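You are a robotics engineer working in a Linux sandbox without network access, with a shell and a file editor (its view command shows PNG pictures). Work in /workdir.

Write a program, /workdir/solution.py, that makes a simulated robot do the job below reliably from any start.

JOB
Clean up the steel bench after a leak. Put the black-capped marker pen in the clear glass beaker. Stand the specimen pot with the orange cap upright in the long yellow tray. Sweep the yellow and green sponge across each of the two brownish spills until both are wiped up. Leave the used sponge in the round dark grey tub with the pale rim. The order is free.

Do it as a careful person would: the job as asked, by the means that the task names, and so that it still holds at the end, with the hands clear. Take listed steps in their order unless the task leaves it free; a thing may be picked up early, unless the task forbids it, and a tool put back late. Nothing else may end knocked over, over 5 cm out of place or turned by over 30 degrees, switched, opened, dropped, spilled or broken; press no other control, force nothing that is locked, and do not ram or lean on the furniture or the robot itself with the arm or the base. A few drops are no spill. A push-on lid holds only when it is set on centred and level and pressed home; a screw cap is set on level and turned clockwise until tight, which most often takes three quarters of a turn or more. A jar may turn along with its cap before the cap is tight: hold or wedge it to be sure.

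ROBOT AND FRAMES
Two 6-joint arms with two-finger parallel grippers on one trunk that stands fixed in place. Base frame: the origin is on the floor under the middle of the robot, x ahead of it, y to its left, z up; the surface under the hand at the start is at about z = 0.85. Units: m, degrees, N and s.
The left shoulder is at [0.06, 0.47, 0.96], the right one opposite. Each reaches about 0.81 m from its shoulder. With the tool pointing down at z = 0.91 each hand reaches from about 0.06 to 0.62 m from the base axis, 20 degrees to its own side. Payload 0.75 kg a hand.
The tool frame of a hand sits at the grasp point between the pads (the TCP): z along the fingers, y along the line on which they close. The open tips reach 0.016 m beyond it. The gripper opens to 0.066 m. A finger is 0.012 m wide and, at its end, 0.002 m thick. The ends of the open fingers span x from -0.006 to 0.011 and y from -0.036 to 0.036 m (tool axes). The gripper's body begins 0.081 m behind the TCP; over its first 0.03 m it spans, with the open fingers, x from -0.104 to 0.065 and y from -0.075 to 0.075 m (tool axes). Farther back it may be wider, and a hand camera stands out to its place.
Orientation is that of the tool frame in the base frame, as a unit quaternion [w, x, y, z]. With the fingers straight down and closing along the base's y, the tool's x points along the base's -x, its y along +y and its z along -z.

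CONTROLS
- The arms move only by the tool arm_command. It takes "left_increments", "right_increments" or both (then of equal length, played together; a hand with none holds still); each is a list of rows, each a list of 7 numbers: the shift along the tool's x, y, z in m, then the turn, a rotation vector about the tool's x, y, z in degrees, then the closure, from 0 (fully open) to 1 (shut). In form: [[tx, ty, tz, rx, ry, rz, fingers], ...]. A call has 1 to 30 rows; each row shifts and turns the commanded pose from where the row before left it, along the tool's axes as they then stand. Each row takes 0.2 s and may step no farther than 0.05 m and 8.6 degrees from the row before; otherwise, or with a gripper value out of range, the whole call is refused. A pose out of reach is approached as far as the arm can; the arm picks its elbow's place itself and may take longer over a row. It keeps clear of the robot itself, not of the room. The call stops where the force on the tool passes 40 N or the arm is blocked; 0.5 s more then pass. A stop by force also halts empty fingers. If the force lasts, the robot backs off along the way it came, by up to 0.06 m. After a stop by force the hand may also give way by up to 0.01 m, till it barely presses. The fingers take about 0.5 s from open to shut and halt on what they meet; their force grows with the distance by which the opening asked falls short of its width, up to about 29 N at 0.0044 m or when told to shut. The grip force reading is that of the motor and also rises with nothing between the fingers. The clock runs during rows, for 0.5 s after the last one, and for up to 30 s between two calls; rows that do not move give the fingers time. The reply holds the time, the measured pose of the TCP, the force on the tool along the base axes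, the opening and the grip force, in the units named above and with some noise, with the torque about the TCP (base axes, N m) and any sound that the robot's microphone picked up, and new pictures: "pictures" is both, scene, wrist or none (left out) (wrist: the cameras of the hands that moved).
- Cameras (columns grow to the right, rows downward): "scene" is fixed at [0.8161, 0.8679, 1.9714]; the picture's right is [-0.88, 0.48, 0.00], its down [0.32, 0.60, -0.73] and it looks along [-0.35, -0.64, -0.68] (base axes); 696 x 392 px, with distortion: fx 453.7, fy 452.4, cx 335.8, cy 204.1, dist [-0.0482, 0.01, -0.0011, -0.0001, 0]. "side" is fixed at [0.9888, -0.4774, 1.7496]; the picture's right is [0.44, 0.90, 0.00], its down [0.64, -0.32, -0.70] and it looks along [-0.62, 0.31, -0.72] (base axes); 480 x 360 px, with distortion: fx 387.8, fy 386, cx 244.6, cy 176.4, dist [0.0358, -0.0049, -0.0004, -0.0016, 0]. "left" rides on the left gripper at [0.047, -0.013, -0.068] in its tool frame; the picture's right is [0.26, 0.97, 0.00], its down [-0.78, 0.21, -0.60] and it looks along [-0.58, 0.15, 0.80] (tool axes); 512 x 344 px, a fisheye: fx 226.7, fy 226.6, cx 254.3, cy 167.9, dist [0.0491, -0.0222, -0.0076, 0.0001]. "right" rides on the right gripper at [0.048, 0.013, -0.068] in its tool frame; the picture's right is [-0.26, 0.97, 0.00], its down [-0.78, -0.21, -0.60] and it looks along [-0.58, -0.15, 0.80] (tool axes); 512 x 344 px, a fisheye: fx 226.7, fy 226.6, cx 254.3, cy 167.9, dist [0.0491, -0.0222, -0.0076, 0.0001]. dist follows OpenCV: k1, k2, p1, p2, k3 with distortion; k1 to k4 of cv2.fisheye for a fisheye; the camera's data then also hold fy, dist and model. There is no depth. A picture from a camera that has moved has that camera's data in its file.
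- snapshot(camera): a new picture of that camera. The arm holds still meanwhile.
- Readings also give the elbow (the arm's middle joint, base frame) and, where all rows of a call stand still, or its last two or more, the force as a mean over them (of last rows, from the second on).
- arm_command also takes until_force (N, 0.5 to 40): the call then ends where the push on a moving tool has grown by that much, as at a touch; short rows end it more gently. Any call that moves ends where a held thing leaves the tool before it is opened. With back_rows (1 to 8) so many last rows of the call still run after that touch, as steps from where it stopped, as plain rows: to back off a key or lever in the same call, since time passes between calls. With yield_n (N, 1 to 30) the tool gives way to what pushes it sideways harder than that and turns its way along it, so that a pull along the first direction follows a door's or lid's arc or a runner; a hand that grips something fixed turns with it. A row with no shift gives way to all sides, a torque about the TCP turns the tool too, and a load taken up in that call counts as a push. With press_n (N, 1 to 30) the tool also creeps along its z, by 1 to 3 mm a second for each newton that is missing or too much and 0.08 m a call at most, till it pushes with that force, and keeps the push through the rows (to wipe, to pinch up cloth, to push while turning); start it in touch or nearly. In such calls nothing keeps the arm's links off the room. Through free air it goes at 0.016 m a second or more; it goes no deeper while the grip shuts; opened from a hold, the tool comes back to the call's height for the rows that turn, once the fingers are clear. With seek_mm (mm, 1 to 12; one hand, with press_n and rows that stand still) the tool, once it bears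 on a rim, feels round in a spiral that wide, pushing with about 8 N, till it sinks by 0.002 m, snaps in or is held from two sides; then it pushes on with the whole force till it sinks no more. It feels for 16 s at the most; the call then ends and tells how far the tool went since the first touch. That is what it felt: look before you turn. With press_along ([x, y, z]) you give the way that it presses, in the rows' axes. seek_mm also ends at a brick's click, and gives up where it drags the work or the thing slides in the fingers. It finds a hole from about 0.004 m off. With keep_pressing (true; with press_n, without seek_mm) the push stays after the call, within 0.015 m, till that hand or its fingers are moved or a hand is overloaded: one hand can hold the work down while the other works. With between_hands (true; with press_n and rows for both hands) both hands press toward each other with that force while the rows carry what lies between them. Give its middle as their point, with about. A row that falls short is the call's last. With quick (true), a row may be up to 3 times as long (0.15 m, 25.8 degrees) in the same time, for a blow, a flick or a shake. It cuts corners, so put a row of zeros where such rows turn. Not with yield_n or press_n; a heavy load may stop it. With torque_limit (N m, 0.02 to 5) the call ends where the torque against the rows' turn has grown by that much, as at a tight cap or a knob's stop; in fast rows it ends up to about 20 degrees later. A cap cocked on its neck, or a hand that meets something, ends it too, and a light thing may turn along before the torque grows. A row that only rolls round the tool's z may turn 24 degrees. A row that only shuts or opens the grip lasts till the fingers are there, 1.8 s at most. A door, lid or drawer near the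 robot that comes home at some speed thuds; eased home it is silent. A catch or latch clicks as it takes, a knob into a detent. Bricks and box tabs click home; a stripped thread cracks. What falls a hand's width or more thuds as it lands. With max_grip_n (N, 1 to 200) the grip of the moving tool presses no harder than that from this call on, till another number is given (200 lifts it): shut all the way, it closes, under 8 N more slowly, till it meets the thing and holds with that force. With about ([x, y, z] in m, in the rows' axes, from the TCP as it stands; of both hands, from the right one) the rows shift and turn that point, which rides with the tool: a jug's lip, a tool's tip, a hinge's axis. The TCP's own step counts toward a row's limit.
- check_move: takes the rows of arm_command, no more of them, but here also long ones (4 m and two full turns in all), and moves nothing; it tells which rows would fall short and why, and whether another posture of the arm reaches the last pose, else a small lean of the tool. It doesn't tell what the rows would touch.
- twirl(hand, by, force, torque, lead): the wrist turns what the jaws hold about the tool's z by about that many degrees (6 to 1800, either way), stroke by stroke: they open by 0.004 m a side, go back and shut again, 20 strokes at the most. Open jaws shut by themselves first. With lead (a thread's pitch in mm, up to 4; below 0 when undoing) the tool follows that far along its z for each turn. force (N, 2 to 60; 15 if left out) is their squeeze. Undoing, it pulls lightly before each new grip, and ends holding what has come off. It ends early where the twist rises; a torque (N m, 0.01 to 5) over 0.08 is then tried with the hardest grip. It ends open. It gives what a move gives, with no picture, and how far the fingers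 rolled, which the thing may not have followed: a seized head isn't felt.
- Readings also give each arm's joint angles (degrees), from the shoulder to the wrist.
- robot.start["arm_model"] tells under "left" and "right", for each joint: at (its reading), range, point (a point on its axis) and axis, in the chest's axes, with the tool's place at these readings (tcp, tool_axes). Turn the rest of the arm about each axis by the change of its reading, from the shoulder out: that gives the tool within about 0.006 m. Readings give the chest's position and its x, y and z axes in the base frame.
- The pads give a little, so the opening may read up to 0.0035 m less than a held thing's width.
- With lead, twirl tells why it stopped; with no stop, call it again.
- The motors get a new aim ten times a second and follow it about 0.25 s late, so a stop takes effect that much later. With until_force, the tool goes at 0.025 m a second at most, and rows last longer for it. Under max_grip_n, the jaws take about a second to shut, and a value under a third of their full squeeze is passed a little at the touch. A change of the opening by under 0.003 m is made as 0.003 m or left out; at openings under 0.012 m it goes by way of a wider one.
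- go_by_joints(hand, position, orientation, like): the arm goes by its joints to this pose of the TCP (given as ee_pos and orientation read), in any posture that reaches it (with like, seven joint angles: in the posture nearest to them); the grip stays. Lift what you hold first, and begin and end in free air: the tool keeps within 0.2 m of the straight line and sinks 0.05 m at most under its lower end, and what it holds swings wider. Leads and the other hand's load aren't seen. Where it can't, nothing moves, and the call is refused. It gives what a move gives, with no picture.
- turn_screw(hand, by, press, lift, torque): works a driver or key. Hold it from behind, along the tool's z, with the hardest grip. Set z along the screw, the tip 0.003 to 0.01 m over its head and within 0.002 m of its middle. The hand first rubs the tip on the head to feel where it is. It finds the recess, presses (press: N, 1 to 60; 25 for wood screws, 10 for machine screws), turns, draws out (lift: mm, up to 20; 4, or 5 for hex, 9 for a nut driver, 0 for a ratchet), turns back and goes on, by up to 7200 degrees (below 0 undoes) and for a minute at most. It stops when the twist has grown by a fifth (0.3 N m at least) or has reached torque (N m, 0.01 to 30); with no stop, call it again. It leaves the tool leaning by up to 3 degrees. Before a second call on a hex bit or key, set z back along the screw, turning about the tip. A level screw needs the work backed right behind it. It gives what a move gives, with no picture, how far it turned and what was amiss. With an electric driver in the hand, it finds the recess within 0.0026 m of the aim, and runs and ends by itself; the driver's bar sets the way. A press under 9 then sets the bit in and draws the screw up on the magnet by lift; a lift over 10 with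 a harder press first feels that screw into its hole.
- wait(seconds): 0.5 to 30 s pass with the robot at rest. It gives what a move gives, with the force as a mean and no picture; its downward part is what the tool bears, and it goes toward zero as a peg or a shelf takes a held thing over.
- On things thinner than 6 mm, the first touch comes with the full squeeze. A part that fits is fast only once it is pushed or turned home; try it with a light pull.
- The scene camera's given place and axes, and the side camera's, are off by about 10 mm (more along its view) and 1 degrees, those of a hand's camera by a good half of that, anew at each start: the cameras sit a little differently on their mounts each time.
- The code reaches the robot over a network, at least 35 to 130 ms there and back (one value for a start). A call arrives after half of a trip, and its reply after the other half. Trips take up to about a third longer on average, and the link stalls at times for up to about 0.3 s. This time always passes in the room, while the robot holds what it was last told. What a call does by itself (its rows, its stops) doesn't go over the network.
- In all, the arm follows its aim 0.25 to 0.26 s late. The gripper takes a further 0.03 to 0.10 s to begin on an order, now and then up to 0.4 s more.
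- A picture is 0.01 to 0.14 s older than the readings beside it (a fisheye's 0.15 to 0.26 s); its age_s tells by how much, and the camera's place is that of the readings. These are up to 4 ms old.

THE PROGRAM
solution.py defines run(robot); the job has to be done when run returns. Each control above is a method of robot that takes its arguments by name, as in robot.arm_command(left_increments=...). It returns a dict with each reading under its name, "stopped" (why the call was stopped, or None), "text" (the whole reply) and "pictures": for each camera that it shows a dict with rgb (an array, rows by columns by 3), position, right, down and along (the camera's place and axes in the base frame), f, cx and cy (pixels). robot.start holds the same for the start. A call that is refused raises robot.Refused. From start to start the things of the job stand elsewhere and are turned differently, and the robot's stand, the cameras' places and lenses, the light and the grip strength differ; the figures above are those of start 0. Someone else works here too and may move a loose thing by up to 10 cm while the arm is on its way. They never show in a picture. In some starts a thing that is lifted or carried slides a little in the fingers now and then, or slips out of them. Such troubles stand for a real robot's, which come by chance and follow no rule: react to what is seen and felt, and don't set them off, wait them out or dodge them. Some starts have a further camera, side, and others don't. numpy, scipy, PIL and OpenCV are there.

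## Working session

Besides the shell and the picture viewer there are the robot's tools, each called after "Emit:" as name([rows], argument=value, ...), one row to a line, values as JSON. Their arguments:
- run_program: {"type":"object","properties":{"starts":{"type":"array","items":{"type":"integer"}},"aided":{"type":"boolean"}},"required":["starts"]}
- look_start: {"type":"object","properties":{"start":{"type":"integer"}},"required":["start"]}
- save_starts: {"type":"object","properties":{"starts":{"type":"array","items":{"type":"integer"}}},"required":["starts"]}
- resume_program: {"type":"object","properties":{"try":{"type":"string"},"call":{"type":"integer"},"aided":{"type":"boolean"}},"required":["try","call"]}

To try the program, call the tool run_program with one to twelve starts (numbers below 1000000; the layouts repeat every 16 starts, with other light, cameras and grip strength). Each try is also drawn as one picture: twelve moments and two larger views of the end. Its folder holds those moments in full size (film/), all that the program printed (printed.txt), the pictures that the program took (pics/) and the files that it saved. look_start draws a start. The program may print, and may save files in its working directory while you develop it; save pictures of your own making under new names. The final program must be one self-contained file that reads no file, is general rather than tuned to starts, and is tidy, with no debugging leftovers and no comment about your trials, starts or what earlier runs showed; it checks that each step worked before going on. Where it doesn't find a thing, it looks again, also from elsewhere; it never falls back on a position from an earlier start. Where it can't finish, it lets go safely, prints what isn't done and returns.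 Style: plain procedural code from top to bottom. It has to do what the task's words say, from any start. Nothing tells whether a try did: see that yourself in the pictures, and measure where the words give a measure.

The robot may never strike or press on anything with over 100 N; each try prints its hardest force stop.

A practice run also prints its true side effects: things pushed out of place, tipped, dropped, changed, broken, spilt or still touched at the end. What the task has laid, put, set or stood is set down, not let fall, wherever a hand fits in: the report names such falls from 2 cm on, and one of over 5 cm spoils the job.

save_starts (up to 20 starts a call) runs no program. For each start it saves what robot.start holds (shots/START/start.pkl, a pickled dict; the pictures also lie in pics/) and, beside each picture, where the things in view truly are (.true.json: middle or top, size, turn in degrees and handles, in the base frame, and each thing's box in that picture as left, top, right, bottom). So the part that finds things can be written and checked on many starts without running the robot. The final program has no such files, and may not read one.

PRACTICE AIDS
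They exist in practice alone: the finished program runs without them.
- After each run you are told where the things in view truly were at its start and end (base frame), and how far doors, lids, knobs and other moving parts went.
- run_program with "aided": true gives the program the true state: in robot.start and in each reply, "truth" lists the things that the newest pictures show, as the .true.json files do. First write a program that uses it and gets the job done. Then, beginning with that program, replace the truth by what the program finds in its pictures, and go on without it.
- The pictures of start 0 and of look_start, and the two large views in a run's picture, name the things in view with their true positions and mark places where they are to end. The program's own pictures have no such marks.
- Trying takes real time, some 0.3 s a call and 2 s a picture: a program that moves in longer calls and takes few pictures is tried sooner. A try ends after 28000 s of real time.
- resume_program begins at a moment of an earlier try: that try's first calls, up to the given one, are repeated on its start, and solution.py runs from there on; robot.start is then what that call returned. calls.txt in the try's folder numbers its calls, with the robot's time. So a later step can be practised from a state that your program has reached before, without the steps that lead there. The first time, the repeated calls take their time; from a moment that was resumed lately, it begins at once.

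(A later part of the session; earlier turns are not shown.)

View /workdir/v/b.png

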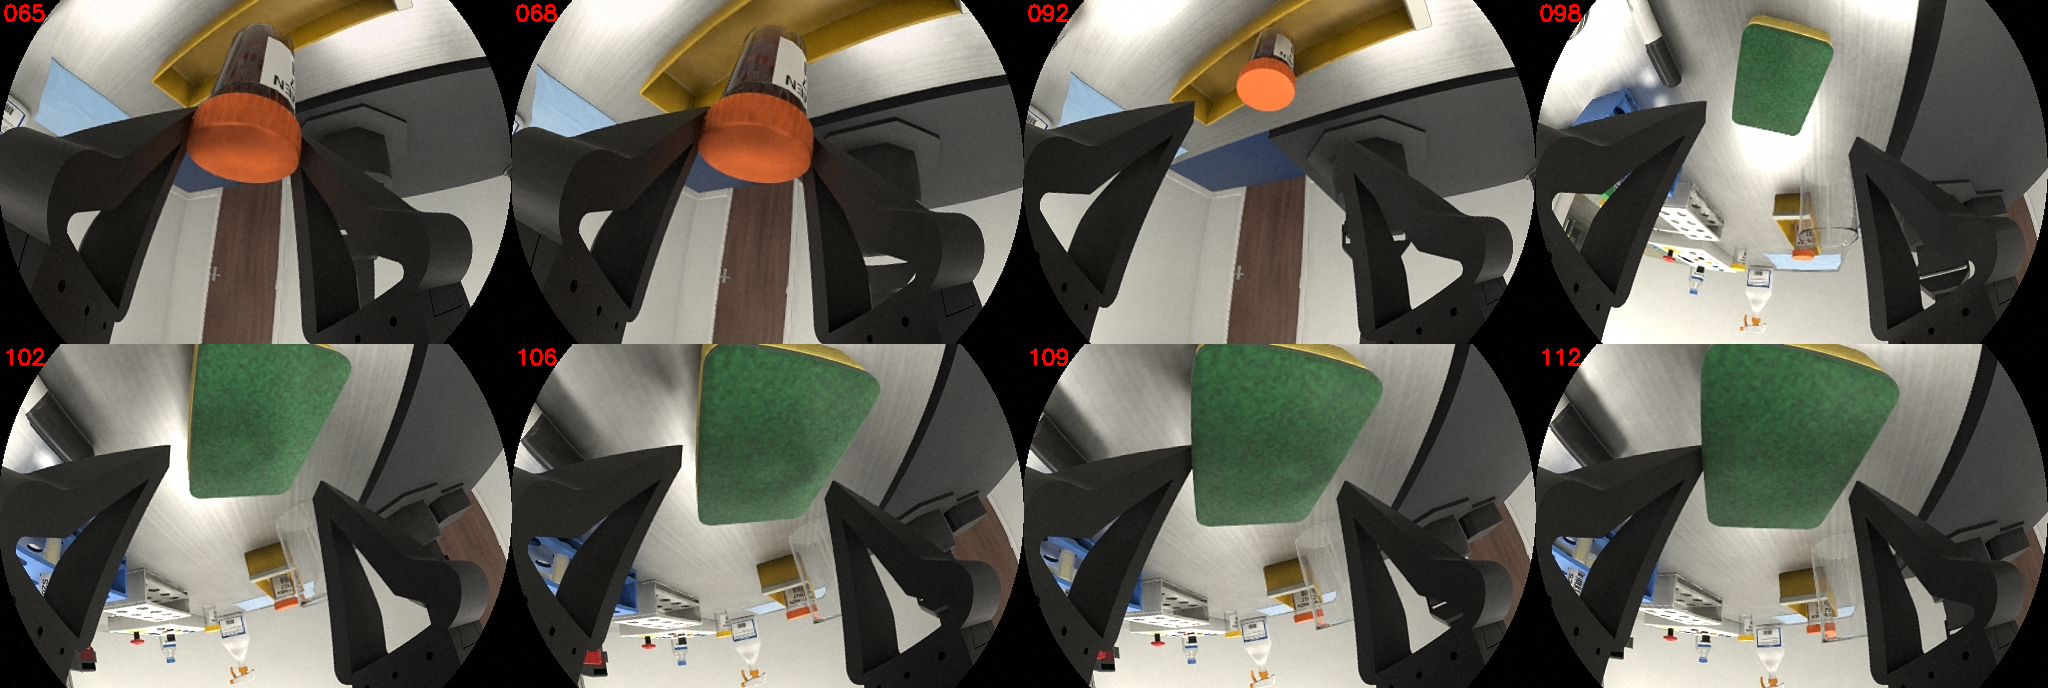

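Emit:
run_program(starts=[101,102,103,104,105,106])

```text
start 101: the program ran to its end; ended at 488 s after 381 calls; force stops 0; side effects: none; picture: runs/046_start101/film.png
truly, at the start (base frame, m): marker pen middle [0.442, 0.175, 0.859], turned 114.0 degrees; lab beaker middle [0.42, 0.335, 0.897], turned -84.0 degrees; specimen pot middle [0.255, -0.08, 0.884], turned 90.0 degrees; drip tray top [0.297, 0.407, 0.854], turned 95.0 degrees; sponge middle [0.304, 0.155, 0.866]; waste tub middle [0.335, -0.471, 0.92], turned -58.0 degrees; wire loop middle [0.531, -0.422, 0.96], turned 90.0 degrees; wire loop middle [0.531, -0.378, 0.96], turned 90.0 degrees; pot cap middle [0.255, -0.08, 0.915], turned 90.0 degrees; tube cap middle [0.517, 0.202, 0.948], turned -99.0 degrees; incubator switch middle [0.6, -0.65, 1.111], turned to 0.0 degrees (shut 0.0, open 90.0); tube cap middle [0.517, 0.238, 0.948], turned -110.0 degrees; loop stand middle [0.525, -0.4, 0.872], turned -90.0 degrees; tube cap middle [0.553, 0.166, 0.948], turned -66.0 degrees; sample tube middle [0.517, 0.202, 0.903], turned -99.0 degrees; tube cap middle [0.553, 0.238, 0.948], turned -77.0 degrees
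truly, at the end (base frame, m): marker pen middle [0.418, 0.319, 0.921], turned -110.0 degrees; lab beaker middle [0.421, 0.334, 0.897], turned -84.0 degrees; specimen pot middle [0.298, 0.422, 0.888], turned 73.0 degrees; drip tray top [0.297, 0.407, 0.854], turned 95.0 degrees; sponge middle [0.331, -0.474, 0.87]; waste tub middle [0.335, -0.471, 0.92], turned -58.0 degrees; pot cap middle [0.298, 0.422, 0.919], turned 73.0 degrees; yellow drip tray middle [0.297, 0.405, 0.871], turned 95.0 degrees; wire loop middle [0.531, -0.422, 0.96], turned 90.0 degrees; wire loop middle [0.531, -0.378, 0.96], turned 90.0 degrees; incubator switch middle [0.6, -0.65, 1.111], turned to 0.0 degrees (shut 0.0, open 90.0); loop stand middle [0.525, -0.4, 0.872], turned -90.0 degrees; white tube rack middle [0.535, 0.41, 0.875], turned -90.0 degrees; tube cap middle [0.517, 0.238, 0.948], turned -110.0 degrees; tube cap middle [0.553, 0.274, 0.948], turned -88.0 degrees; pot cap middle [0.52, 0.68, 0.915], turned -85.0 degrees
truly, parts that move: incubator switch turns from 0 (shut) to 90 (open) degrees: 0 at the start, 0 to 0 on the way, 0 at the end; turntable disc turns from 0 (shut) to 360 (open) degrees: 0 at the start, 0 to 0 on the way, 0 at the end; steriliser switch turns from 0 (shut) to 90 (open) degrees: 0 at the start, 0 to 0 on the way, 0 at the end; incubator door turns from 0 (shut) to 110 (open) degrees: 0 at the start, 0 to 0 on the way, 0 at the end

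start 102: the program ran to its end; ended at 454 s after 366 calls; force stops 0; side effects: none; picture: runs/046_start102/film.png
truly, at the start (base frame, m): marker pen middle [0.419, 0.162, 0.859], turned -92.0 degrees; lab beaker middle [0.373, 0.305, 0.897], turned 41.0 degrees; specimen pot middle [0.255, -0.08, 0.884], turned 90.0 degrees; drip tray top [0.299, 0.473, 0.854], turned 144.0 degrees; sponge middle [0.292, 0.135, 0.866]; waste tub middle [0.324, -0.398, 0.92], turned -98.0 degrees; tube cap middle [0.517, 0.202, 0.948], turned -99.0 degrees; tube cap middle [0.517, 0.238, 0.948], turned -110.0 degrees; wire loop middle [0.531, -0.422, 0.96], turned 90.0 degrees; wire loop middle [0.531, -0.378, 0.96], turned 90.0 degrees; tube cap middle [0.553, 0.166, 0.948], turned -66.0 degrees; tube cap middle [0.553, 0.238, 0.948], turned -77.0 degrees; tube cap middle [0.553, 0.274, 0.948], turned -88.0 degrees; sample tube middle [0.517, 0.202, 0.903], turned -99.0 degrees; incubator switch middle [0.6, -0.65, 1.111], turned to 0.0 degrees (shut 0.0, open 90.0); sample tube middle [0.517, 0.238, 0.903], turned -110.0 degrees
truly, at the end (base frame, m): marker pen middle [0.363, 0.294, 0.921], turned 25.0 degrees; lab beaker middle [0.373, 0.304, 0.897], turned 41.0 degrees; specimen pot middle [0.307, 0.468, 0.888], turned -91.0 degrees; drip tray top [0.299, 0.473, 0.854], turned 144.0 degrees; sponge middle [0.322, -0.398, 0.87]; waste tub middle [0.324, -0.398, 0.92], turned -98.0 degrees; pot cap middle [0.307, 0.468, 0.919], turned -91.0 degrees; yellow drip tray middle [0.3, 0.472, 0.871], turned 144.0 degrees; wire loop middle [0.531, -0.422, 0.96], turned 90.0 degrees; wire loop middle [0.531, -0.378, 0.96], turned 90.0 degrees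; incubator switch middle [0.6, -0.65, 1.111], turned to 0.0 degrees (shut 0.0, open 90.0); white tube rack middle [0.535, 0.41, 0.875], turned -90.0 degrees; loop stand middle [0.525, -0.4, 0.872], turned -90.0 degrees; tube cap middle [0.553, 0.274, 0.948], turned -88.0 degrees; tube cap middle [0.517, 0.238, 0.948], turned -110.0 degrees; pot cap middle [0.52, 0.68, 0.915], turned -85.0 degrees
truly, parts that move: incubator switch turns from 0 (shut) to 90 (open) degrees: 0 at the start, 0 to 0 on the way, 0 at the end; turntable disc turns from 0 (shut) to 360 (open) degrees: 0 at the start, 0 to 0 on the way, 0 at the end; incubator door turns from 0 (shut) to 110 (open) degrees: 0 at the start, 0 to 0 on the way, 0 at the end; steriliser switch turns from 0 (shut) to 90 (open) degrees: 0 at the start, 0 to 0 on the way, 0 at the end

start 103: the program ran to its end; ended at 479 s after 400 calls; force stops 0; side effects: none; picture: runs/046_start103/film.png
truly, at the start (base frame, m): marker pen middle [0.511, 0.071, 0.859], turned -70.0 degrees; lab beaker middle [0.518, 0.272, 0.897], turned -121.0 degrees; specimen pot middle [0.355, -0.18, 0.884], turned 90.0 degrees; drip tray top [0.362, 0.316, 0.854], turned 68.0 degrees; sponge middle [0.396, 0.077, 0.866]; waste tub middle [0.43, -0.472, 0.92], turned 84.0 degrees; pot cap middle [0.355, -0.18, 0.915], turned 90.0 degrees; yellow drip tray middle [0.361, 0.315, 0.871], turned 68.0 degrees; tube cap middle [0.617, 0.102, 0.948], turned -99.0 degrees; tube cap middle [0.617, 0.138, 0.948], turned -110.0 degrees; sample tube middle [0.617, 0.102, 0.903], turned -99.0 degrees; sample tube middle [0.617, 0.138, 0.903], turned -110.0 degrees; tube cap middle [0.653, 0.138, 0.948], turned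 -77.0 degrees; tube cap middle [0.653, 0.066, 0.948], turned -66.0 degrees; tube cap middle [0.653, 0.174, 0.948], turned -88.0 degrees
truly, at the end (base frame, m): marker pen middle [0.513, 0.255, 0.921], turned 73.0 degrees; lab beaker middle [0.518, 0.271, 0.897], turned -121.0 degrees; specimen pot middle [0.366, 0.322, 0.888], turned 105.0 degrees; drip tray top [0.362, 0.316, 0.854], turned 68.0 degrees; sponge middle [0.419, -0.472, 0.87]; waste tub middle [0.43, -0.472, 0.92], turned 84.0 degrees; pot cap middle [0.366, 0.322, 0.919], turned 105.0 degrees; yellow drip tray middle [0.361, 0.315, 0.871], turned 68.0 degrees; wire loop middle [0.632, -0.478, 0.96], turned 90.0 degrees; wire loop middle [0.632, -0.522, 0.96], turned 90.0 degrees; loop stand middle [0.625, -0.5, 0.872], turned -90.0 degrees; blue cloth middle [0.443, 0.762, 0.851], its own corners [[0.572, 0.643, 0.851], [0.564, 0.882, 0.852], [0.322, 0.876, 0.851], [0.33, 0.637, 0.851]], 100% lying open; turntable disc middle [0.64, -0.34, 0.877], turned to 0.0 degrees (shut 0.0, open 360.0); white tube rack middle [0.635, 0.31, 0.875], turned -90.0 degrees; plate turntable middle [0.64, -0.34, 0.86], turned -90.0 degrees
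truly, parts that move: turntable disc turns from 0 (shut) to 360 (open) degrees: 0 at the start, 0 to 0 on the way, 0 at the end; outfeed button slides from 0 (shut) to 3 (open) mm: -0 at the start, -0 to -0 on the way, -0 at the end; top bench unit drawer slides from 0 (shut) to 475 (open) mm: 0 at the start, 0 to 0 on the way, 0 at the end; steriliser switch turns from 0 (shut) to 90 (open) degrees: 0 at the start, 0 to 0 on the way, 0 at the end; block heater switch turns from 0 (shut) to 90 (open) degrees: 0 at the start, 0 to 0 on the way, 0 at the end; incubator switch turns from 0 (shut) to 90 (open) degrees: 0 at the start, 0 to 0 on the way, 0 at the end; incubator door turns from 0 (shut) to 110 (open) degrees: 0 at the start, 0 to 0 on the way, 0 at the end

start 104: the program ran to its end; ended at 422 s after 332 calls; force stops 0; side effects: none; picture: runs/046_start104/film.png
truly, at the start (base frame, m): marker pen middle [0.459, 0.075, 0.859], turned -7.0 degrees; lab beaker middle [0.433, 0.225, 0.897], turned 132.0 degrees; specimen pot middle [0.305, -0.13, 0.884], turned 90.0 degrees; drip tray top [0.388, 0.418, 0.854], turned -112.0 degrees; sponge middle [0.303, 0.194, 0.866]; waste tub middle [0.385, -0.485, 0.92], turned -107.0 degrees; pot cap middle [0.305, -0.13, 0.915], turned 90.0 degrees; tube cap middle [0.567, 0.152, 0.948], turned -99.0 degrees; tube cap middle [0.567, 0.188, 0.948], turned -110.0 degrees; tube cap middle [0.603, 0.116, 0.948], turned -66.0 degrees; sample tube middle [0.567, 0.152, 0.903], turned -99.0 degrees; tube cap middle [0.603, 0.188, 0.948], turned -77.0 degrees; sample tube middle [0.567, 0.188, 0.903], turned -110.0 degrees; tube cap middle [0.603, 0.224, 0.948], turned -88.0 degrees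; sample tube middle [0.603, 0.116, 0.903], turned -66.0 degrees; sample tube middle [0.603, 0.188, 0.903], turned -77.0 degrees
truly, at the end (base frame, m): marker pen middle [0.422, 0.216, 0.92], turned 51.0 degrees; lab beaker middle [0.433, 0.224, 0.897], turned 132.0 degrees; specimen pot middle [0.388, 0.416, 0.888], turned -83.0 degrees; drip tray top [0.388, 0.418, 0.854], turned -112.0 degrees; sponge middle [0.372, -0.484, 0.87]; waste tub middle [0.385, -0.485, 0.92], turned -107.0 degrees; pot cap middle [0.388, 0.416, 0.919], turned -83.0 degrees; yellow drip tray middle [0.388, 0.42, 0.871], turned -112.0 degrees; wire loop middle [0.582, -0.472, 0.96], turned 90.0 degrees; wire loop middle [0.582, -0.428, 0.96], turned 90.0 degrees; pot cap middle [0.57, 0.63, 0.915], turned -85.0 degrees; loop stand middle [0.575, -0.45, 0.872], turned -90.0 degrees; specimen pot middle [0.57, 0.63, 0.884], turned -85.0 degrees; white tube rack middle [0.585, 0.36, 0.875], turned -90.0 degrees; incubator switch middle [0.65, -0.7, 1.111], turned to 0.0 degrees (shut 0.0, open 90.0); turntable disc middle [0.59, -0.29, 0.877], turned to 0.0 degrees (shut 0.0, open 360.0)
truly, parts that move: turntable disc turns from 0 (shut) to 360 (open) degrees: 0 at the start, 0 to 0 on the way, 0 at the end; incubator switch turns from 0 (shut) to 90 (open) degrees: 0 at the start, 0 to 0 on the way, 0 at the end; steriliser switch turns from 0 (shut) to 90 (open) degrees: 0 at the start, 0 to 0 on the way, 0 at the end; block heater switch turns from 0 (shut) to 90 (open) degrees: 0 at the start, 0 to 0 on the way, 0 at the end; incubator door turns from 0 (shut) to 110 (open) degrees: 0 at the start, 0 to 0 on the way, 0 at the end

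start 105: the program ran to its end; ended at 631 s after 531 calls; force stops 1, the hardest at 58 N; side effects: none; picture: runs/046_start105/film.png
truly, at the start (base frame, m): marker pen middle [0.402, 0.242, 0.859], turned 96.0 degrees; lab beaker middle [0.414, 0.422, 0.897], turned 140.0 degrees; specimen pot middle [0.255, -0.03, 0.884], turned 90.0 degrees; drip tray top [0.256, 0.481, 0.854], turned -99.0 degrees; sponge middle [0.307, 0.22, 0.866]; waste tub middle [0.328, -0.425, 0.92], turned 117.0 degrees; wire loop middle [0.531, -0.372, 0.96], turned 90.0 degrees; incubator switch middle [0.6, -0.6, 1.111], turned to 0.0 degrees (shut 0.0, open 90.0); tube cap middle [0.517, 0.252, 0.948], turned -99.0 degrees; tube cap middle [0.517, 0.288, 0.948], turned -110.0 degrees; wire loop middle [0.531, -0.328, 0.96], turned 90.0 degrees; tube cap middle [0.553, 0.216, 0.948], turned -66.0 degrees; pot cap middle [0.255, -0.03, 0.915], turned 90.0 degrees; tube cap middle [0.553, 0.288, 0.948], turned -77.0 degrees; sample tube middle [0.517, 0.252, 0.903], turned -99.0 degrees; sample tube middle [0.517, 0.288, 0.903], turned -110.0 degrees
truly, at the end (base frame, m): marker pen middle [0.42, 0.409, 0.921], turned -67.0 degrees; lab beaker middle [0.414, 0.421, 0.897], turned 140.0 degrees; specimen pot middle [0.25, 0.478, 0.888], turned 55.0 degrees; drip tray top [0.256, 0.481, 0.854], turned -99.0 degrees; sponge middle [0.289, -0.006, 0.866]; waste tub middle [0.332, -0.363, 0.92], turned 120.0 degrees; pot cap middle [0.25, 0.478, 0.919], turned 55.0 degrees; yellow drip tray middle [0.256, 0.482, 0.871], turned -99.0 degrees; wire loop middle [0.531, -0.372, 0.96], turned 90.0 degrees; incubator switch middle [0.6, -0.6, 1.111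], turned to 0.0 degrees (shut 0.0, open 90.0); wire loop middle [0.531, -0.328, 0.96], turned 90.0 degrees; tube cap middle [0.517, 0.288, 0.948], turned -110.0 degrees; tube cap middle [0.553, 0.324, 0.948], turned -88.0 degrees; white tube rack middle [0.535, 0.46, 0.875], turned -90.0 degrees; tube cap middle [0.517, 0.252, 0.948], turned -99.0 degrees; tube cap middle [0.553, 0.288, 0.948], turned -77.0 degrees
truly, parts that move: incubator switch turns from 0 (shut) to 90 (open) degrees: 0 at the start, 0 to 0 on the way, 0 at the end; turntable disc turns from 0 (shut) to 360 (open) degrees: 0 at the start, 0 to 0 on the way, 0 at the end; incubator door turns from 0 (shut) to 110 (open) degrees: 0 at the start, 0 to 0 on the way, 0 at the end; steriliser switch turns from 0 (shut) to 90 (open) degrees: 0 at the start, 0 to 0 on the way, 0 at the end
Trouble: stopped in row 6 (right hand): the force on the tool passed its limit at 58 N (the readings are from after the stop); the commanded pose is now the measured one
Trouble: the tub is not where it was
Trouble: the tub is nowhere to be seen
Trouble: the tub is nowhere to be seen
Trouble: the tub is nowhere to be seen
Trouble: the tub is nowhere to be seen
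Trouble: the tub is nowhere to be seen
Trouble: the tub is nowhere to be seen
Trouble: the tub is nowhere to be seen
Trouble: the tub is nowhere to be seen
Trouble: the tub is nowhere to be seen
Trouble: the tub is nowhere to be seen
Not done: leaving the sponge in the tub

start 106: the program ran to its end; ended at 591 s after 435 calls; force stops 0; side effects: none; picture: runs/046_start106/film.png
truly, at the start (base frame, m): marker pen middle [0.458, 0.051, 0.859], turned -179.0 degrees; lab beaker middle [0.286, 0.232, 0.897], turned -60.0 degrees; specimen pot middle [0.255, -0.13, 0.884], turned 90.0 degrees; drip tray top [0.31, 0.363, 0.854], turned 16.0 degrees; sponge middle [0.31, 0.125, 0.866]; waste tub middle [0.333, -0.574, 0.92], turned 56.0 degrees; pot cap middle [0.255, -0.13, 0.915], turned 90.0 degrees; tube cap middle [0.517, 0.152, 0.948], turned -99.0 degrees; tube cap middle [0.517, 0.188, 0.948], turned -110.0 degrees; tube cap middle [0.553, 0.116, 0.948], turned -66.0 degrees; tube cap middle [0.553, 0.188, 0.948], turned -77.0 degrees; sample tube middle [0.517, 0.152, 0.903], turned -99.0 degrees; sample tube middle [0.517, 0.188, 0.903], turned -110.0 degrees; tube cap middle [0.553, 0.224, 0.948], turned -88.0 degrees; petri dish lid middle [0.54, -0.15, 0.861], turned -90.0 degrees; turntable disc middle [0.54, -0.29, 0.877], turned to 0.0 degrees (shut 0.0, open 360.0)
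truly, at the end (base frame, m): marker pen middle [0.274, 0.224, 0.92], turned -140.0 degrees; lab beaker middle [0.286, 0.231, 0.897], turned -60.0 degrees; specimen pot middle [0.318, 0.366, 0.888], turned 42.0 degrees; drip tray top [0.31, 0.363, 0.854], turned 16.0 degrees; sponge middle [0.333, -0.574, 0.87]; waste tub middle [0.333, -0.574, 0.92], turned 56.0 degrees; pot cap middle [0.318, 0.366, 0.919], turned 42.0 degrees; wire loop middle [0.532, -0.472, 0.96], turned 90.0 degrees; wire loop middle [0.532, -0.428, 0.96], turned 90.0 degrees; yellow drip tray middle [0.308, 0.363, 0.871], turned 16.0 degrees; loop stand middle [0.525, -0.45, 0.872], turned -90.0 degrees; pot cap middle [0.52, 0.63, 0.915], turned -85.0 degrees; white tube rack middle [0.535, 0.36, 0.875], turned -90.0 degrees; specimen pot middle [0.52, 0.63, 0.884], turned -85.0 degrees; incubator switch middle [0.6, -0.7, 1.111], turned to 0.0 degrees (shut 0.0, open 90.0); turntable disc middle [0.54, -0.29, 0.877], turned to 0.0 degrees (shut 0.0, open 360.0)
truly, parts that move: turntable disc turns from 0 (shut) to 360 (open) degrees: 0 at the start, 0 to 0 on the way, 0 at the end; incubator switch turns from 0 (shut) to 90 (open) degrees: 0 at the start, 0 to 0 on the way, 0 at the end; block heater switch turns from 0 (shut) to 90 (open) degrees: 0 at the start, 0 to 0 on the way, 0 at the end; steriliser switch turns from 0 (shut) to 90 (open) degrees: 0 at the start, 0 to 0 on the way, 0 at the end; incubator door turns from 0 (shut) to 110 (open) degrees: 0 at the start, 0 to 0 on the way, 0 at the end
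Trouble: the sponge is not where it was
Trouble: stopped in row 1 (right hand): the held thing left the tool; the commanded pose is now the measured one
Trouble: stopped in row 1 (right hand): the held thing left the tool; the commanded pose is now the measured one
Trouble: stopped in row 1 (right hand): the held thing left the tool; the commanded pose is now the measured one
Trouble: the pen slipped out of the fingers
```

View /workdir/runs/046_start105/film.png

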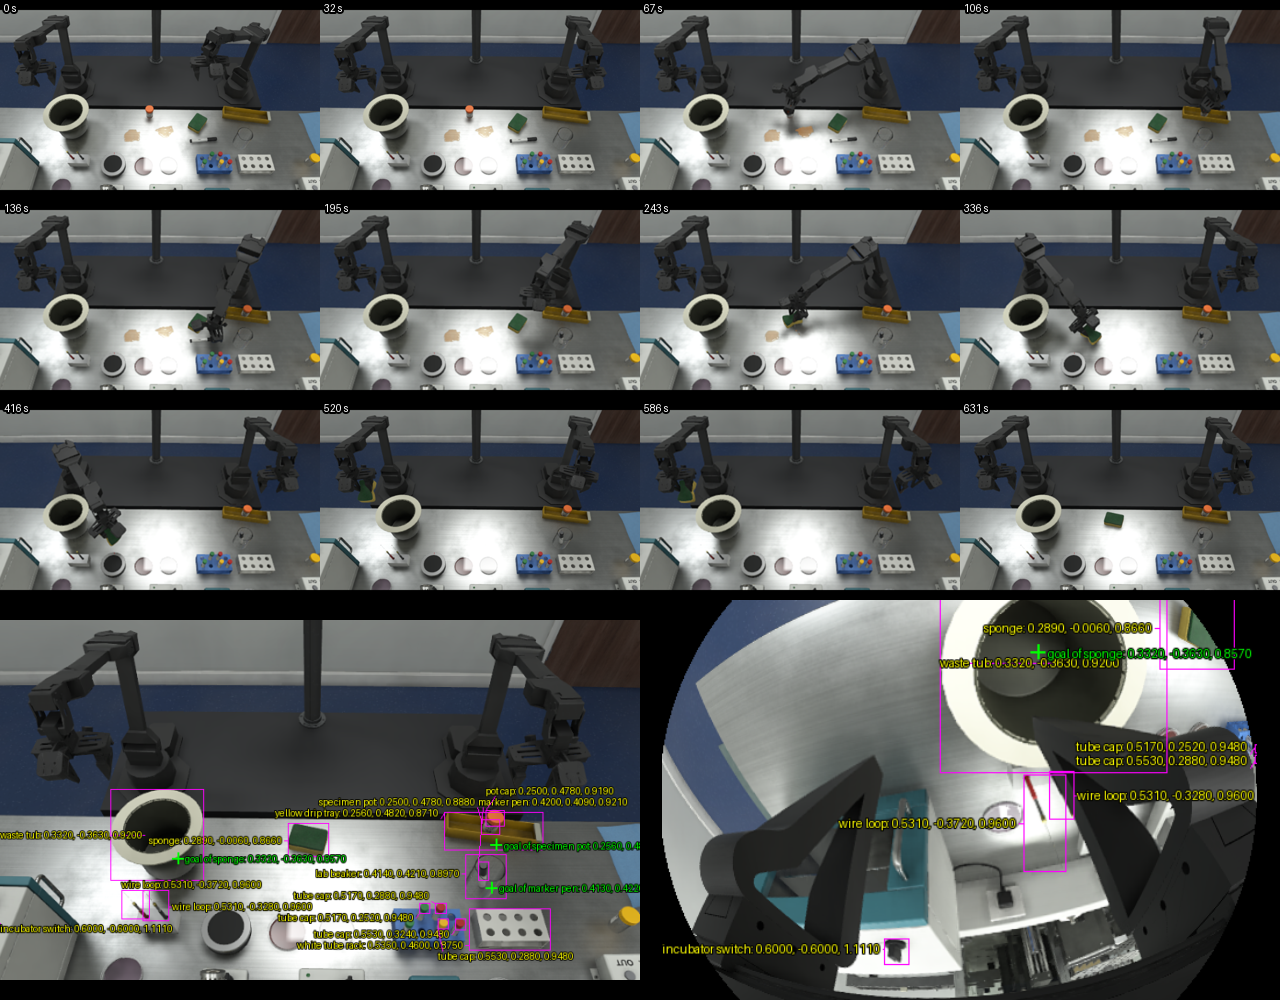

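```bash
cd /workdir && wc -l src/*.py && ls runs/046_start105/pics | grep png | tr '\n' ' '; cat raw.py rp.py; cat build.sh; cat debug.py | head -60
```

```text
   27 src/10_head.py
   91 src/20_geometry.py
  113 src/30_motion.py
   98 src/40_plan.py
  206 src/50_camera.py
  299 src/60_find.py
  105 src/70_track.py
   34 src/75_spill.py
  561 src/80_act.py
  327 src/90_job.py
 1861 total
000_left.png 000_right.png 000_scene.png 000_side.png 005_right.png 008_right.png 012_right.png 017_left.png 020_left.png 024_left.png 027_left.png 031_left.png 033_scene.png 035_side.png 041_left.png 047_left.png 050_left.png 056_left.png 063_left.png 066_left.png 070_left.png 094_left.png 099_left.png 105_left.png 108_left.png 112_left.png 123_left.png 130_left.png 133_left.png 136_left.png 165_left.png 171_left.png 174_left.png 177_left.png 181_left.png 184_left.png 187_left.png 190_left.png 197_left.png 232_left.png 235_left.png 238_left.png 251_left.png 258_right.png 262_right.png 265_right.png 269_right.png 272_right.png 275_right.png 278_right.png 284_right.png 392_right.png 395_right.png 399_right.png 402_right.png 405_right.png 412_right.png 415_right.png 418_right.png 420_scene.png 422_side.png 426_right.png 429_right.png 432_right.png 437_left.png 440_left.png 443_left.png 446_left.png 449_left.png 451_scene.png 453_side.png 457_right.png 460_right.png 463_right.png 467_left.png 470_left.png 474_left.png 477_left.png 480_left.png 482_scene.png 484_side.png 488_right.png 491_right.png 494_right.png 498_left.png 501_left.png 504_left.png 508_left.png 511_left.png 513_scene.png 515_side.png 519_right.png 522_right.png 525_right.png 529_left.png 532_left.png 535_left.png 538_left.png 542_left.png 544_scene.png 546_side.png 564_right.png 566_left.png 568_left.png 574_left.png """raw.py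 RUN from to [step] [cols] [scale]: the program's pictures between two times"""
import sys,glob,cv2,numpy as np,os,json,pickle
def files(run):
    T=[float(l.split()[1]) for l in open('runs/%s/calls.txt'%run) if 'snapshot' in l]
    F=sorted((int(os.path.basename(f).split('_')[0]),f) for f in glob.glob('runs/%s/pics/*.png'%run))
    F=[f for f in F if f[0]]
    assert len(F)==len(T),(len(F),len(T))
    return [(n,f,t) for (n,f),t in zip(F,T)]
if __name__=='__main__':
    run,a,b=sys.argv[1],float(sys.argv[2]),float(sys.argv[3])
    step=int(sys.argv[4]) if len(sys.argv)>4 else 1
    cols=int(sys.argv[5]) if len(sys.argv)>5 else 6
    sc=float(sys.argv[6]) if len(sys.argv)>6 else 0.62
    ims=[]
    for n,f,t in files(run):
        if a<=t<=b and ('left' in f or 'right' in f):
            im=cv2.resize(cv2.imread(f),None,fx=sc,fy=sc,interpolation=cv2.INTER_AREA)
            cv2.putText(im,'%d t%.0f'%(n,t),(3,14),0,0.5,(0,0,255),2); ims.append(im)
    ims=ims[::step]
    while len(ims)%cols: ims.append(ims[0]*0)
    cv2.imwrite('v/a.png',np.vstack([np.hstack(ims[i:i+cols]) for i in range(0,len(ims),cols)]))
"""rebuild pictures of a plain run, with the tool pose taken from the camera's"""
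import raw,json,pickle,cv2,numpy as np,lib as S
from scipy.spatial.transform import Rotation
np.set_printoptions(linewidth=200,suppress=True,precision=3)
class R:
    def __init__(s,run):
        s.run=run; s.F={n:f for n,f,t in raw.files(run)}
        s.start=pickle.load(open('shots/%s/start.pkl'%run.split('start')[1].split('_')[0],'rb')); s.nom={}
        S.rig.update(reply=s.start,handled=set(),shunned=[])
        for h in S.HANDS:
            S.rig['reply']=s.start
            S.rig[h]={'held':None,'mount':(np.zeros(3),np.eye(3))}
            p=S.read_picture(s.start['pictures'][h]); pl,ax=S.tcp(h); s.nom[h]=((p['at']-pl)@ax,ax.T@p['axes'])
            ns=[n for n,f in s.F.items() if h in f][:2]
            pics=[p]+[s.plain(n,0.066) for n in ns]
            S.measure_mount(h,pics)
    def plain(s,n,width):
        f=s.F[n]; r=json.load(open(f[:-3]+'json')); r['rgb']=cv2.imread(f)[...,::-1]; p=S.read_picture(r)
        h=f.split('_')[-1][:-4]; p['cam']=h; p['tag']=str(n)
        if h in S.HANDS:
            ax=p['axes']@s.nom[h][1].T; pl=p['at']-ax@s.nom[h][0]; x,y,z,w=Rotation.from_matrix(ax).as_quat()
            S.rig['reply']=dict(S.rig['reply'],**{h+'_ee_pos':pl,h+'_orientation':[w,x,y,z],h+'_gripper_width':width})
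        return p
    def get(s,n,width=0.066):
        p=s.plain(n,width)
        return S.attach_to_hand(p,p['cam']) if p['cam'] in S.HANDS else p
#!/bin/bash
cd /workdir; python3 - "$@" <<'P'
import glob,sys
parts=[open(f).read().strip('\n') for f in sorted(glob.glob('src/*.py'))]
open('lib.py','w').write('\n\n\n'.join(parts)+'\n')
open('solution.py','w').write('\n\n\n'.join(parts+[open(f).read().strip('\n') for f in sys.argv[1:]])+'\n')
P
import pickle, time, traceback, copy
np.set_printoptions(linewidth=200, suppress=True, precision=4)
_log = open('log.txt', 'w'); _pics = []; _T = {}
def _p(*a):
    print('%6.1f' % rig['reply']['time_s'], *a, file=_log, flush=True)
def _r(x): return np.round(np.asarray(x, float), 4).tolist()
def _wrap(name, before=None, after=None):
    f = globals()[name]
    def g(*a, **k):
        if before: before(*a, **k)
        t = time.process_time(); r = f(*a, **k)
        if after: after(r, time.process_time() - t, *a, **k)
        return r
    g.__name__ = name; globals()[name] = g
def _pose(p): return '%s hl %s' % (_r(p[0]), np.round(heading_and_lean(p[1])).tolist())
def _thing(t): return t and '%s yaw %.0f sup %.2f view %.2f' % (_r(t['centre']), t['yaw'], t.get('support', 0), t.get('in_view', 0))
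_snap = snapshot
def snapshot(camera):
    rig['reply'] = rig['robot'].wait(seconds=0.5)
    r = rig['robot'].snapshot(camera=camera)
    for t in r.get('truth', []): _T[t['name']] = t
    raw = r['pictures'][camera]
    _pics.append(dict(camera=camera, raw={k: v for k, v in raw.items() if k != 'rgb'}, png=cv2.imencode('.png', raw['rgb'])[1], reply={k: v for k, v in rig['reply'].items() if k != 'pictures'},
                      world=copy.deepcopy(world), arms={h: copy.deepcopy({k: v for k, v in rig[h].items() if k != 'view'}) for h in HANDS}, truth=dict(_T)))
    _p('  pic', len(_pics) - 1, camera)
    return read_picture(raw)
_wrap('agree', after=lambda r, t, n, pics: _p('agree', n, _thing(world.get(n)), '%.1fs' % t))
_wrap('find_spills', after=lambda r, t, pics: _p('spills', [(_r(s['points'].mean(0)), len(s['points']) * 4) for s in r]))
_wrap('refresh', after=lambda r, t, pic, target: _p('  update', target, _thing(r), 'tcp', pic['hand'] and _pose(tcp(pic['hand']))))
_wrap('go', before=lambda h, p: _p('go', h, _pose(p)))
_wrap('route', after=lambda r, t, *a: (r[1] < 0.012 or t > 2) and _p('  route room %.3f n %d %.1fs' % (r[1], len(r[0]), t)))
_wrap('go_to_best', after=lambda r, t, h, o: _p('  chose', r, 'cost %.1f' % min(x[0] for x in o)))
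_wrap('lower', after=lambda r, t, h, p: _p('  lower', r, 'at', _r(tcp(h)[0]), 'goal', _r(p[0]), 'F', rig['reply'][h + '_contact_force']))
_wrap('command', after=lambda r, t, h, rows, **k: r and _p('  STOP', h, r, 'w', opening(h), rig['reply'][h + '_grasp_force']))
_wrap('set_fingers', after=lambda r, t, h, *a: _p('  fingers', h, a, opening(h), rig['reply'][h + '_grasp_force']))
_wrap('measure_load', after=lambda r, t, h, pic: _p('  load', _r(rig[h]['held']['centre']), _r(rig[h]['held']['axes'][:, 0]), 'w', opening(h), rig['reply'][h + '_grasp_force']))
_wrap('pick', before=lambda h, n, o: _p('PICK', h, n, _thing(world[n]), '%.1f' % o[0][0]))
_wrap('put_on_bench', before=lambda h, s: _p('PUT', h, len(s), _thing(min(s, key=lambda x: x[0])[1]) if s else None))
_wrap('wipe', before=lambda h, s: _p('WIPE', h, _r(s.mean(0)), len(s) * 4))
_wrap('remains', after=lambda r, t, h, s: _p('  remains', len(r) and (_r(r.mean(0)), len(r) * 4)))
_wrap('find_again', before=lambda n: _p('FIND', n))
_wrap('back_off', before=lambda: _p('TROUBLE', traceback.format_exc().strip().splitlines()[-1]))
_wrap('attempt', before=lambda d, s, *a: _p('STEP', s.__name__), after=lambda r, t, d, s, *a: _p('END', s.__name__, r, 'cpu %.0f real %.0f' % (t, time.time() - _t0)))
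_t0 = time.time()
_wrap('confirmed', after=lambda r, t, n, test: _p('  confirmed', n, r))
_wrap('sponge_clings', after=lambda r, t, h: _p('  clings', r))
_run = run
def run(robot):
    try: _run(robot)
    finally: pickle.dump(_pics, open('pics.pkl', 'wb'))
def lower(hand, pose, _lower=lower):
    lags = []; fz = []; mv = globals()['move']
    def spy(h, poses, pressing=False):
        mv(h, poses, pressing); lags.append(round(1000 * (tcp(h)[0][2] - poses[-1][0][2]), 1)); fz.append(rig['reply'][h + '_contact_force'][2])
    globals()['move'] = spy
    try: return _lower(hand, pose)
    finally: globals()['move'] = mv; _p('  lags', [float(x) for x in lags], 'fz', fz)
_wrap('shove', before=lambda n: _p('SHOVE', n, _thing(world[n])))
```

```bash
cd /workdir && cat src/10_head.py src/20_geometry.py src/30_motion.py src/40_plan.py
```

```text
"""Clean up the bench: pen into the beaker, pot into the tray, wipe the spills, sponge into the tub."""
from itertools import product

import cv2
import numpy as np
from scipy.optimize import least_squares
from scipy.spatial.transform import Rotation

BENCH = 0.85
UP = np.array([0.0, 0.0, 1.0])
HANDS = ('left', 'right')

# The arms. Joints: waist, shoulder, elbow, forearm roll, wrist pitch, wrist roll.
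SHOULDER = {'left': np.array([0.06, 0.47, 0.96]), 'right': np.array([0.06, -0.47, 0.96])}
UPPER_ARM, FOREARM, WRIST_TO_TCP, ELBOW_OFFSET = 0.3059, 0.300, 0.1997, 11.31
JOINT_LOW = np.array([-110.0, -70.0, 40.0, -170.0, 14.0, -168.0])
JOINT_HIGH = np.array([110.0, 66.0, 150.0, 170.0, 126.0, 168.0])
OPEN = 0.066
TIP = 0.016
PADS = np.array([0.002, 0.0, 0.009])

rig = {}     # the robot, its last reply and what is known about each arm
world = {}   # the things, as last seen


class Trouble(Exception):
    """A step didn't go as it should."""
# ---------------------------------------------------------------- geometry

def turn(axis, degrees):
    """Rotation matrix about the x, y or z axis (0, 1 or 2)."""
    c, s = np.cos(np.radians(degrees)), np.sin(np.radians(degrees))
    i, j = (axis + 1) % 3, (axis + 2) % 3
    m = np.eye(3)
    m[i, i], m[i, j], m[j, i], m[j, j] = c, -s, s, c
    return m


def wrap(degrees, period=360):
    return (degrees + period / 2) % period - period / 2


def bearing(vector):
    return np.degrees(np.arctan2(vector[1], vector[0]))


def along(degrees):
    """Level unit vector with this bearing."""
    return turn(2, degrees)[:, 0]


def tool_axes(heading, lean):
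    """Fingers closing level, across the heading, and leaning that way from straight down."""
    return turn(2, heading) @ turn(1, 180 - lean)


def heading_and_lean(axes):
    heading = bearing(axes[:, 1]) - 90
    return wrap(heading), np.degrees(np.arctan2(axes[:, 2] @ along(heading), -axes[2, 2]))


def arm_pose(hand, q):
    """Place and axes of the TCP at these joint angles, then the elbow's and the wrist's places."""
    axes = turn(2, q[0]) @ turn(1, q[1])
    elbow = SHOULDER[hand] + UPPER_ARM * (axes @ turn(1, ELBOW_OFFSET))[:, 2]
    axes = axes @ turn(1, q[2])
    wrist = elbow + FOREARM * axes[:, 2]
    axes = axes @ turn(2, q[3]) @ turn(1, q[4]) @ turn(2, q[5])
    return wrist + WRIST_TO_TCP * axes[:, 2], axes, elbow, wrist


def arm_joints(hand, place, axes):
    """Joint angles for a pose of the TCP; a straight arm where it is too far."""
    d = place - WRIST_TO_TCP * axes[:, 2] - SHOULDER[hand]
    cosine = np.clip((d @ d - UPPER_ARM ** 2 - FOREARM ** 2) / (2 * UPPER_ARM * FOREARM), -1, 1)
    bend = np.arccos(cosine)
    rise = np.arctan2(np.hypot(d[0], d[1]), d[2]) - np.arctan2(FOREARM * np.sin(bend), UPPER_ARM + FOREARM * cosine)
    q = [bearing(d), np.degrees(rise) - ELBOW_OFFSET, np.degrees(bend) + ELBOW_OFFSET]
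    w = (turn(2, q[0]) @ turn(1, q[1] + q[2])).T @ axes
    pitch = np.degrees(np.arccos(np.clip(w[2, 2], -1, 1)))
    return np.array(q + [bearing(w[:, 2]), pitch, bearing([-w[2, 0], w[2, 1]])])


def joint_room(q):
    """Degrees left to the nearest end of the range that is used."""
    return min((q - JOINT_LOW).min(), (JOINT_HIGH - q).min())


def straight(start, end):
    """Poses on the straight way from one pose to another, without the first."""
    twist = Rotation.from_matrix(start[1].T @ end[1]).as_rotvec()
    count = int(max(np.linalg.norm(end[0] - start[0]) / 0.02, np.degrees(np.linalg.norm(twist)) / 5)) + 1
    return [(start[0] + t * (end[0] - start[0]), start[1] @ Rotation.from_rotvec(t * twist).as_matrix())
            for t in np.linspace(0, 1, count + 1)[1:]]


def to_polar(hand, pose):
    """A pose as reach, bearing, height, heading from that bearing, and lean."""
    d = pose[0] - SHOULDER[hand]
    heading, lean = heading_and_lean(pose[1])
    return np.array([np.hypot(d[0], d[1]), bearing(d), pose[0][2], wrap(heading - bearing(d)), lean])


def from_polar(hand, polar):
    place = SHOULDER[hand] + polar[0] * along(polar[1])
    place[2] = polar[2]
    return place, tool_axes(polar[1] + polar[3], polar[4])


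def swing(hand, corners):
    """Poses on the way round the shoulder through these polar corners, without the first."""
    poses = []
    for a, b in zip(corners, corners[1:]):
        d = b - a
        count = int(max(np.hypot(d[0], d[2]) / 0.025, abs(d[1]) * max(a[0], b[0]) / 1.5,
                        np.hypot(d[1] + d[3], d[4]) / 6)) + 1
        poses += [from_polar(hand, a + t * d) for t in np.linspace(0, 1, count + 1)[1:]]
    return poses
# ---------------------------------------------------------------- moving the arms

def tcp(hand):
    w, x, y, z = rig['reply'][hand + '_orientation']
    return np.array(rig['reply'][hand + '_ee_pos']), Rotation.from_quat([x, y, z, w]).as_matrix()


def opening(hand):
    return rig['reply'][hand + '_gripper_width']


def lag_range(hand, q):
    """How far each joint's command leads it (degrees) when it turns backward and forward against its friction."""
    place, _, _, wrist = arm_pose(hand, q)
    reach = np.linalg.norm(((place + wrist) / 2 - SHOULDER[hand])[:2])
    return np.array([-0.15, -4.5 * reach, -0.8, -0.2, -0.7, -0.1]), np.array([0.15, 0.3, 0.1, 0.2, -0.3, 0.1])


def follow(hand, poses, pressing=False):
    """Run through the poses with the joints' friction allowed for. Returns why the arm stopped early, or None.

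    What the arm falls short by is made up in the next move, unless it is pressing on something.
    """
    arm = rig[hand]
    while poses:
        q, lag, rows = arm_joints(hand, *tcp(hand)), arm['lag'], []
        sent = arm_pose(hand, q + lag)[:2]
        while poses and len(rows) <= 22:
            goal, poses = arm_joints(hand, *poses[0]), poses[1:]
            q, lag = goal, np.clip(lag + 10 * (goal - q), *lag_range(hand, goal))
            place, axes = arm_pose(hand, q + lag)[:2]
            shift = place - sent[0]
            twist = Rotation.from_matrix(sent[1].T @ axes).as_rotvec()
            parts = int(max(np.linalg.norm(shift) / 0.045, np.degrees(np.linalg.norm(twist)) / 8)) + 1
            for k in range(parts):
                now = sent[1] @ Rotation.from_rotvec(twist * k / parts).as_matrix()
                rows.append([*(now.T @ shift / parts).tolist(), *np.degrees(twist / parts).tolist(), arm['closure']])
            sent = place, axes
        stopped = command(hand, rows)
        if stopped:
            return stopped
        reached = arm_joints(hand, *tcp(hand))
        arm['lag'] = q + lag - reached if pressing else np.clip(q + lag - reached, *lag_range(hand, reached))
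    return None


def command(hand, rows, **options):
    try:
        rig['reply'] = rig['robot'].arm_command(**{hand + '_increments': rows}, pictures='none', **options)
    except rig['robot'].Refused as refusal:
        return 'refused: %s' % refusal
    if rig['reply']['stopped']:
        rig[hand]['lag'] = np.clip(0.0, *lag_range(hand, arm_joints(hand, *tcp(hand))))
    return rig['reply']['stopped']


def grips(hand):
    """Whether the fingers still feel what the hand took."""
    low, high = GRIP[rig[hand]['held']['form']]['reads']
    return low < opening(hand) < high and rig['reply'][hand + '_grasp_force'] > 2.5


def move(hand, poses, pressing=False):
    """Follow the poses to their end. A stop for a load that turns out to be still in the fingers is passed over."""
    for _ in range(8):
        stopped = follow(hand, poses, pressing)
        if rig[hand]['held'] and not grips(hand):
            raise Trouble('the %s slipped out of the fingers' % rig[hand]['held']['name'])
        if not stopped:
            return
        if 'left the tool' not in stopped:
            break
        place, axes = tcp(hand)
        poses = poses[np.argmin([np.linalg.norm(p - place) + 0.1 * np.linalg.norm(a - axes) for p, a in poses]):]
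    raise Trouble(stopped)


def move_through(hand, corners):
    poses = [tcp(hand)]
    for corner in corners:
        poses += straight(poses[-1], corner)
    move(hand, poses[1:])


def reach(hand, pose, within=0.002):
    """Go straight to a pose and correct until the reading is that near to it."""
    for _ in range(4):
        move_through(hand, [pose])
        if np.linalg.norm(tcp(hand)[0] - pose[0]) < within:
            return


def shifted(pose, up=0.0, back=0.0):
    return pose[0] + up * UP - back * pose[1][:, 2], pose[1]


def lower(hand, pose):
    """Sink toward a pose in short steps. Tells whether something bore the hand: it then trails or is pushed up."""
    start, held = tcp(hand)[0], rig[hand]['held']
    trail = 0.0048 if held and held['name'] != 'sponge' else 0.0035
    for goal in np.linspace(start, pose[0], int(np.linalg.norm(pose[0] - start) / 0.003) + 2)[1:]:
        move(hand, [(goal, pose[1])], pressing=True)
        if tcp(hand)[0][2] - goal[2] > trail or rig['reply'][hand + '_contact_force'][2] > 15:
            return True
    return False


def set_fingers(hand, width, force=200):
    """Open or shut the fingers to a width, pressing no harder than the force."""
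    closure = rig[hand]['closure'] = float(1 - width / OPEN)
    for _ in range(3):
        if not command(hand, [[0.0] * 6 + [closure]] * 3, max_grip_n=force):
            return
# ---------------------------------------------------------------- planning round the things on the bench

def grid(xs, ys, zs):
    return np.array([[x, y, z] for x in xs for y in ys for z in zs], float)


def finger_points(width, side):
    """Corners of one finger in tool axes: a wedge that thickens and widens toward the hand."""
    sections = ((TIP, -0.0023, 0.0075, 0.001, 0.003), (-0.004, -0.0093, 0.0117, 0.003, 0.011),
                (-0.026, -0.017, 0.0165, 0.005, 0.02), (-0.04, -0.022, 0.024, 0.006, 0.026),
                (-0.065, -0.031, 0.024, 0.008, 0.034))
    points = np.vstack([grid([x0, x1], [inner, outer], [z]) for z, x0, x1, inner, outer in sections])
    points[:, 1] = side * (points[:, 1] + width / 2)
    return points


BODY_POINTS = np.vstack([
    grid([-0.028, 0.0, 0.028], np.linspace(-0.075, 0.075, 7), [-0.081, -0.111]),    # rail
    grid([-0.104, -0.08, -0.055], [-0.023, 0.0, 0.023], [-0.081, -0.125]),          # bracket
    grid([0.035, 0.063], [-0.026, 0.0, 0.026], [-0.064, -0.1]),                     # camera
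    grid([-0.035, 0.035], [-0.035, 0.0, 0.035], [-0.14, -0.17, -0.2, -0.23])])      # wrist


def block(centre, top, radius=0.0, half=(0.0, 0.0), yaw=0.0):
    """An upright obstacle whose footprint is a rectangle grown by a radius."""
    return {'centre': np.array(centre[:2], float), 'top': top, 'radius': radius, 'half': np.array(half), 'yaw': yaw}


def footprint_gap(points, obstacle):
    d = np.abs((points[..., :2] - obstacle['centre']) @ turn(2, obstacle['yaw'])[:2, :2]) - obstacle['half']
    return np.linalg.norm(np.maximum(d, 0), axis=-1) + np.minimum(d.max(-1), 0) - obstacle['radius']


def clearance(hand, poses, obstacles, width=OPEN, load=None):
    """Least distance of the hand, its forearm and its load from the obstacles; negative if a pose is out of reach."""
    carried = [] if load is None else [load]
    shape = np.vstack([finger_points(width, -1), finger_points(width, 1), BODY_POINTS, *carried])
    points, low, before = [], [], None
    for place, axes in poses:
        q = arm_joints(hand, place, axes)
        if joint_room(q) < 0 or (before is not None and np.abs(q - before).max() > 40):
            return -1.0
        before = q
        _, _, elbow, wrist = arm_pose(hand, q)
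        forearm = wrist + np.linspace(0, 1, 8)[:, None] * (elbow - wrist) - 0.045 * UP
        points += [place + shape @ axes.T, forearm]
        low += [place + BODY_POINTS @ axes.T, forearm]
    points = np.vstack(points)
    least = np.vstack(low)[:, 2].min() - BENCH
    for obstacle in obstacles + [block(SHOULDER[h], 1.0, 0.075) for h in HANDS]:
        side, above = footprint_gap(points, obstacle), points[:, 2] - obstacle['top']
        least = min(least, (np.hypot(np.maximum(side, 0), np.maximum(above, 0))
                            + np.minimum(np.maximum(side, above), 0)).min())
    return least


def within_reach(hand, polar):
    """The polar pose, drawn in or pushed out until the arm holds it with ease."""
    for change in sorted(np.arange(-0.3, 0.2, 0.02), key=abs):
        moved = polar + [change, 0, 0, 0, 0]
        if moved[0] > 0.15 and joint_room(arm_joints(hand, *from_polar(hand, moved))) > 5:
            return moved
    return polar


def route(hand, start, goal, blocks, width=OPEN, load=None):
    """The lowest way between two poses that keeps well clear, else the clearest one, and its clearance."""
    a, b = to_polar(hand, start), to_polar(hand, goal)
    blocks = blocks + [block([0, 0], BENCH - 0.01, 2.0)]
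    wanted = max(min([0.035] + [clearance(hand, [p], blocks, width, load) - 0.002 for p in (start, goal)]), 0.01)
    options = [[a, b]]
    for height in (0.94, 0.98, 1.02, 1.06, 1.1, 1.14):
        over = [within_reach(hand, np.array([p[0], p[1], max(p[2], height), p[3], p[4]])) for p in (a, b)]
        options.append([a, *over, b])
        for distance in (0.42, 0.32):
            inner = [within_reach(hand, np.array([distance, *p[1:]])) for p in over]
            upright = [within_reach(hand, np.array([distance, *p[1:4], 0.0])) for p in over]
            options += [[a, over[0], *inner, over[1], b], [a, over[0], *upright, over[1], b]]
    best = [], -1.0
    for corners in options:
        poses = swing(hand, corners)
        room = clearance(hand, poses[1:] or poses, blocks, width, load)
        if room >= wanted:
            return poses, room
        if room > best[1]:
            best = poses, room
    return best


def strain(hand, poses, blocks, width=OPEN, load=None):
    """What it costs to work at these poses: for little room, a joint near its end and a nearly straight arm."""
    joints = np.array([arm_joints(hand, *pose) for pose in poses])
    spare = joint_room(joints)
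    room = clearance(hand, poses, blocks, width, load) if spare > 2 else -1.0
    if room < 0.004:
        return np.inf
    lacks = (0.036 - room) / 0.01, (14 - spare) / 7, (62 - joints[:, 2].min()) / 10
    return sum(max(lack, 0) ** 2 for lack in lacks)
```

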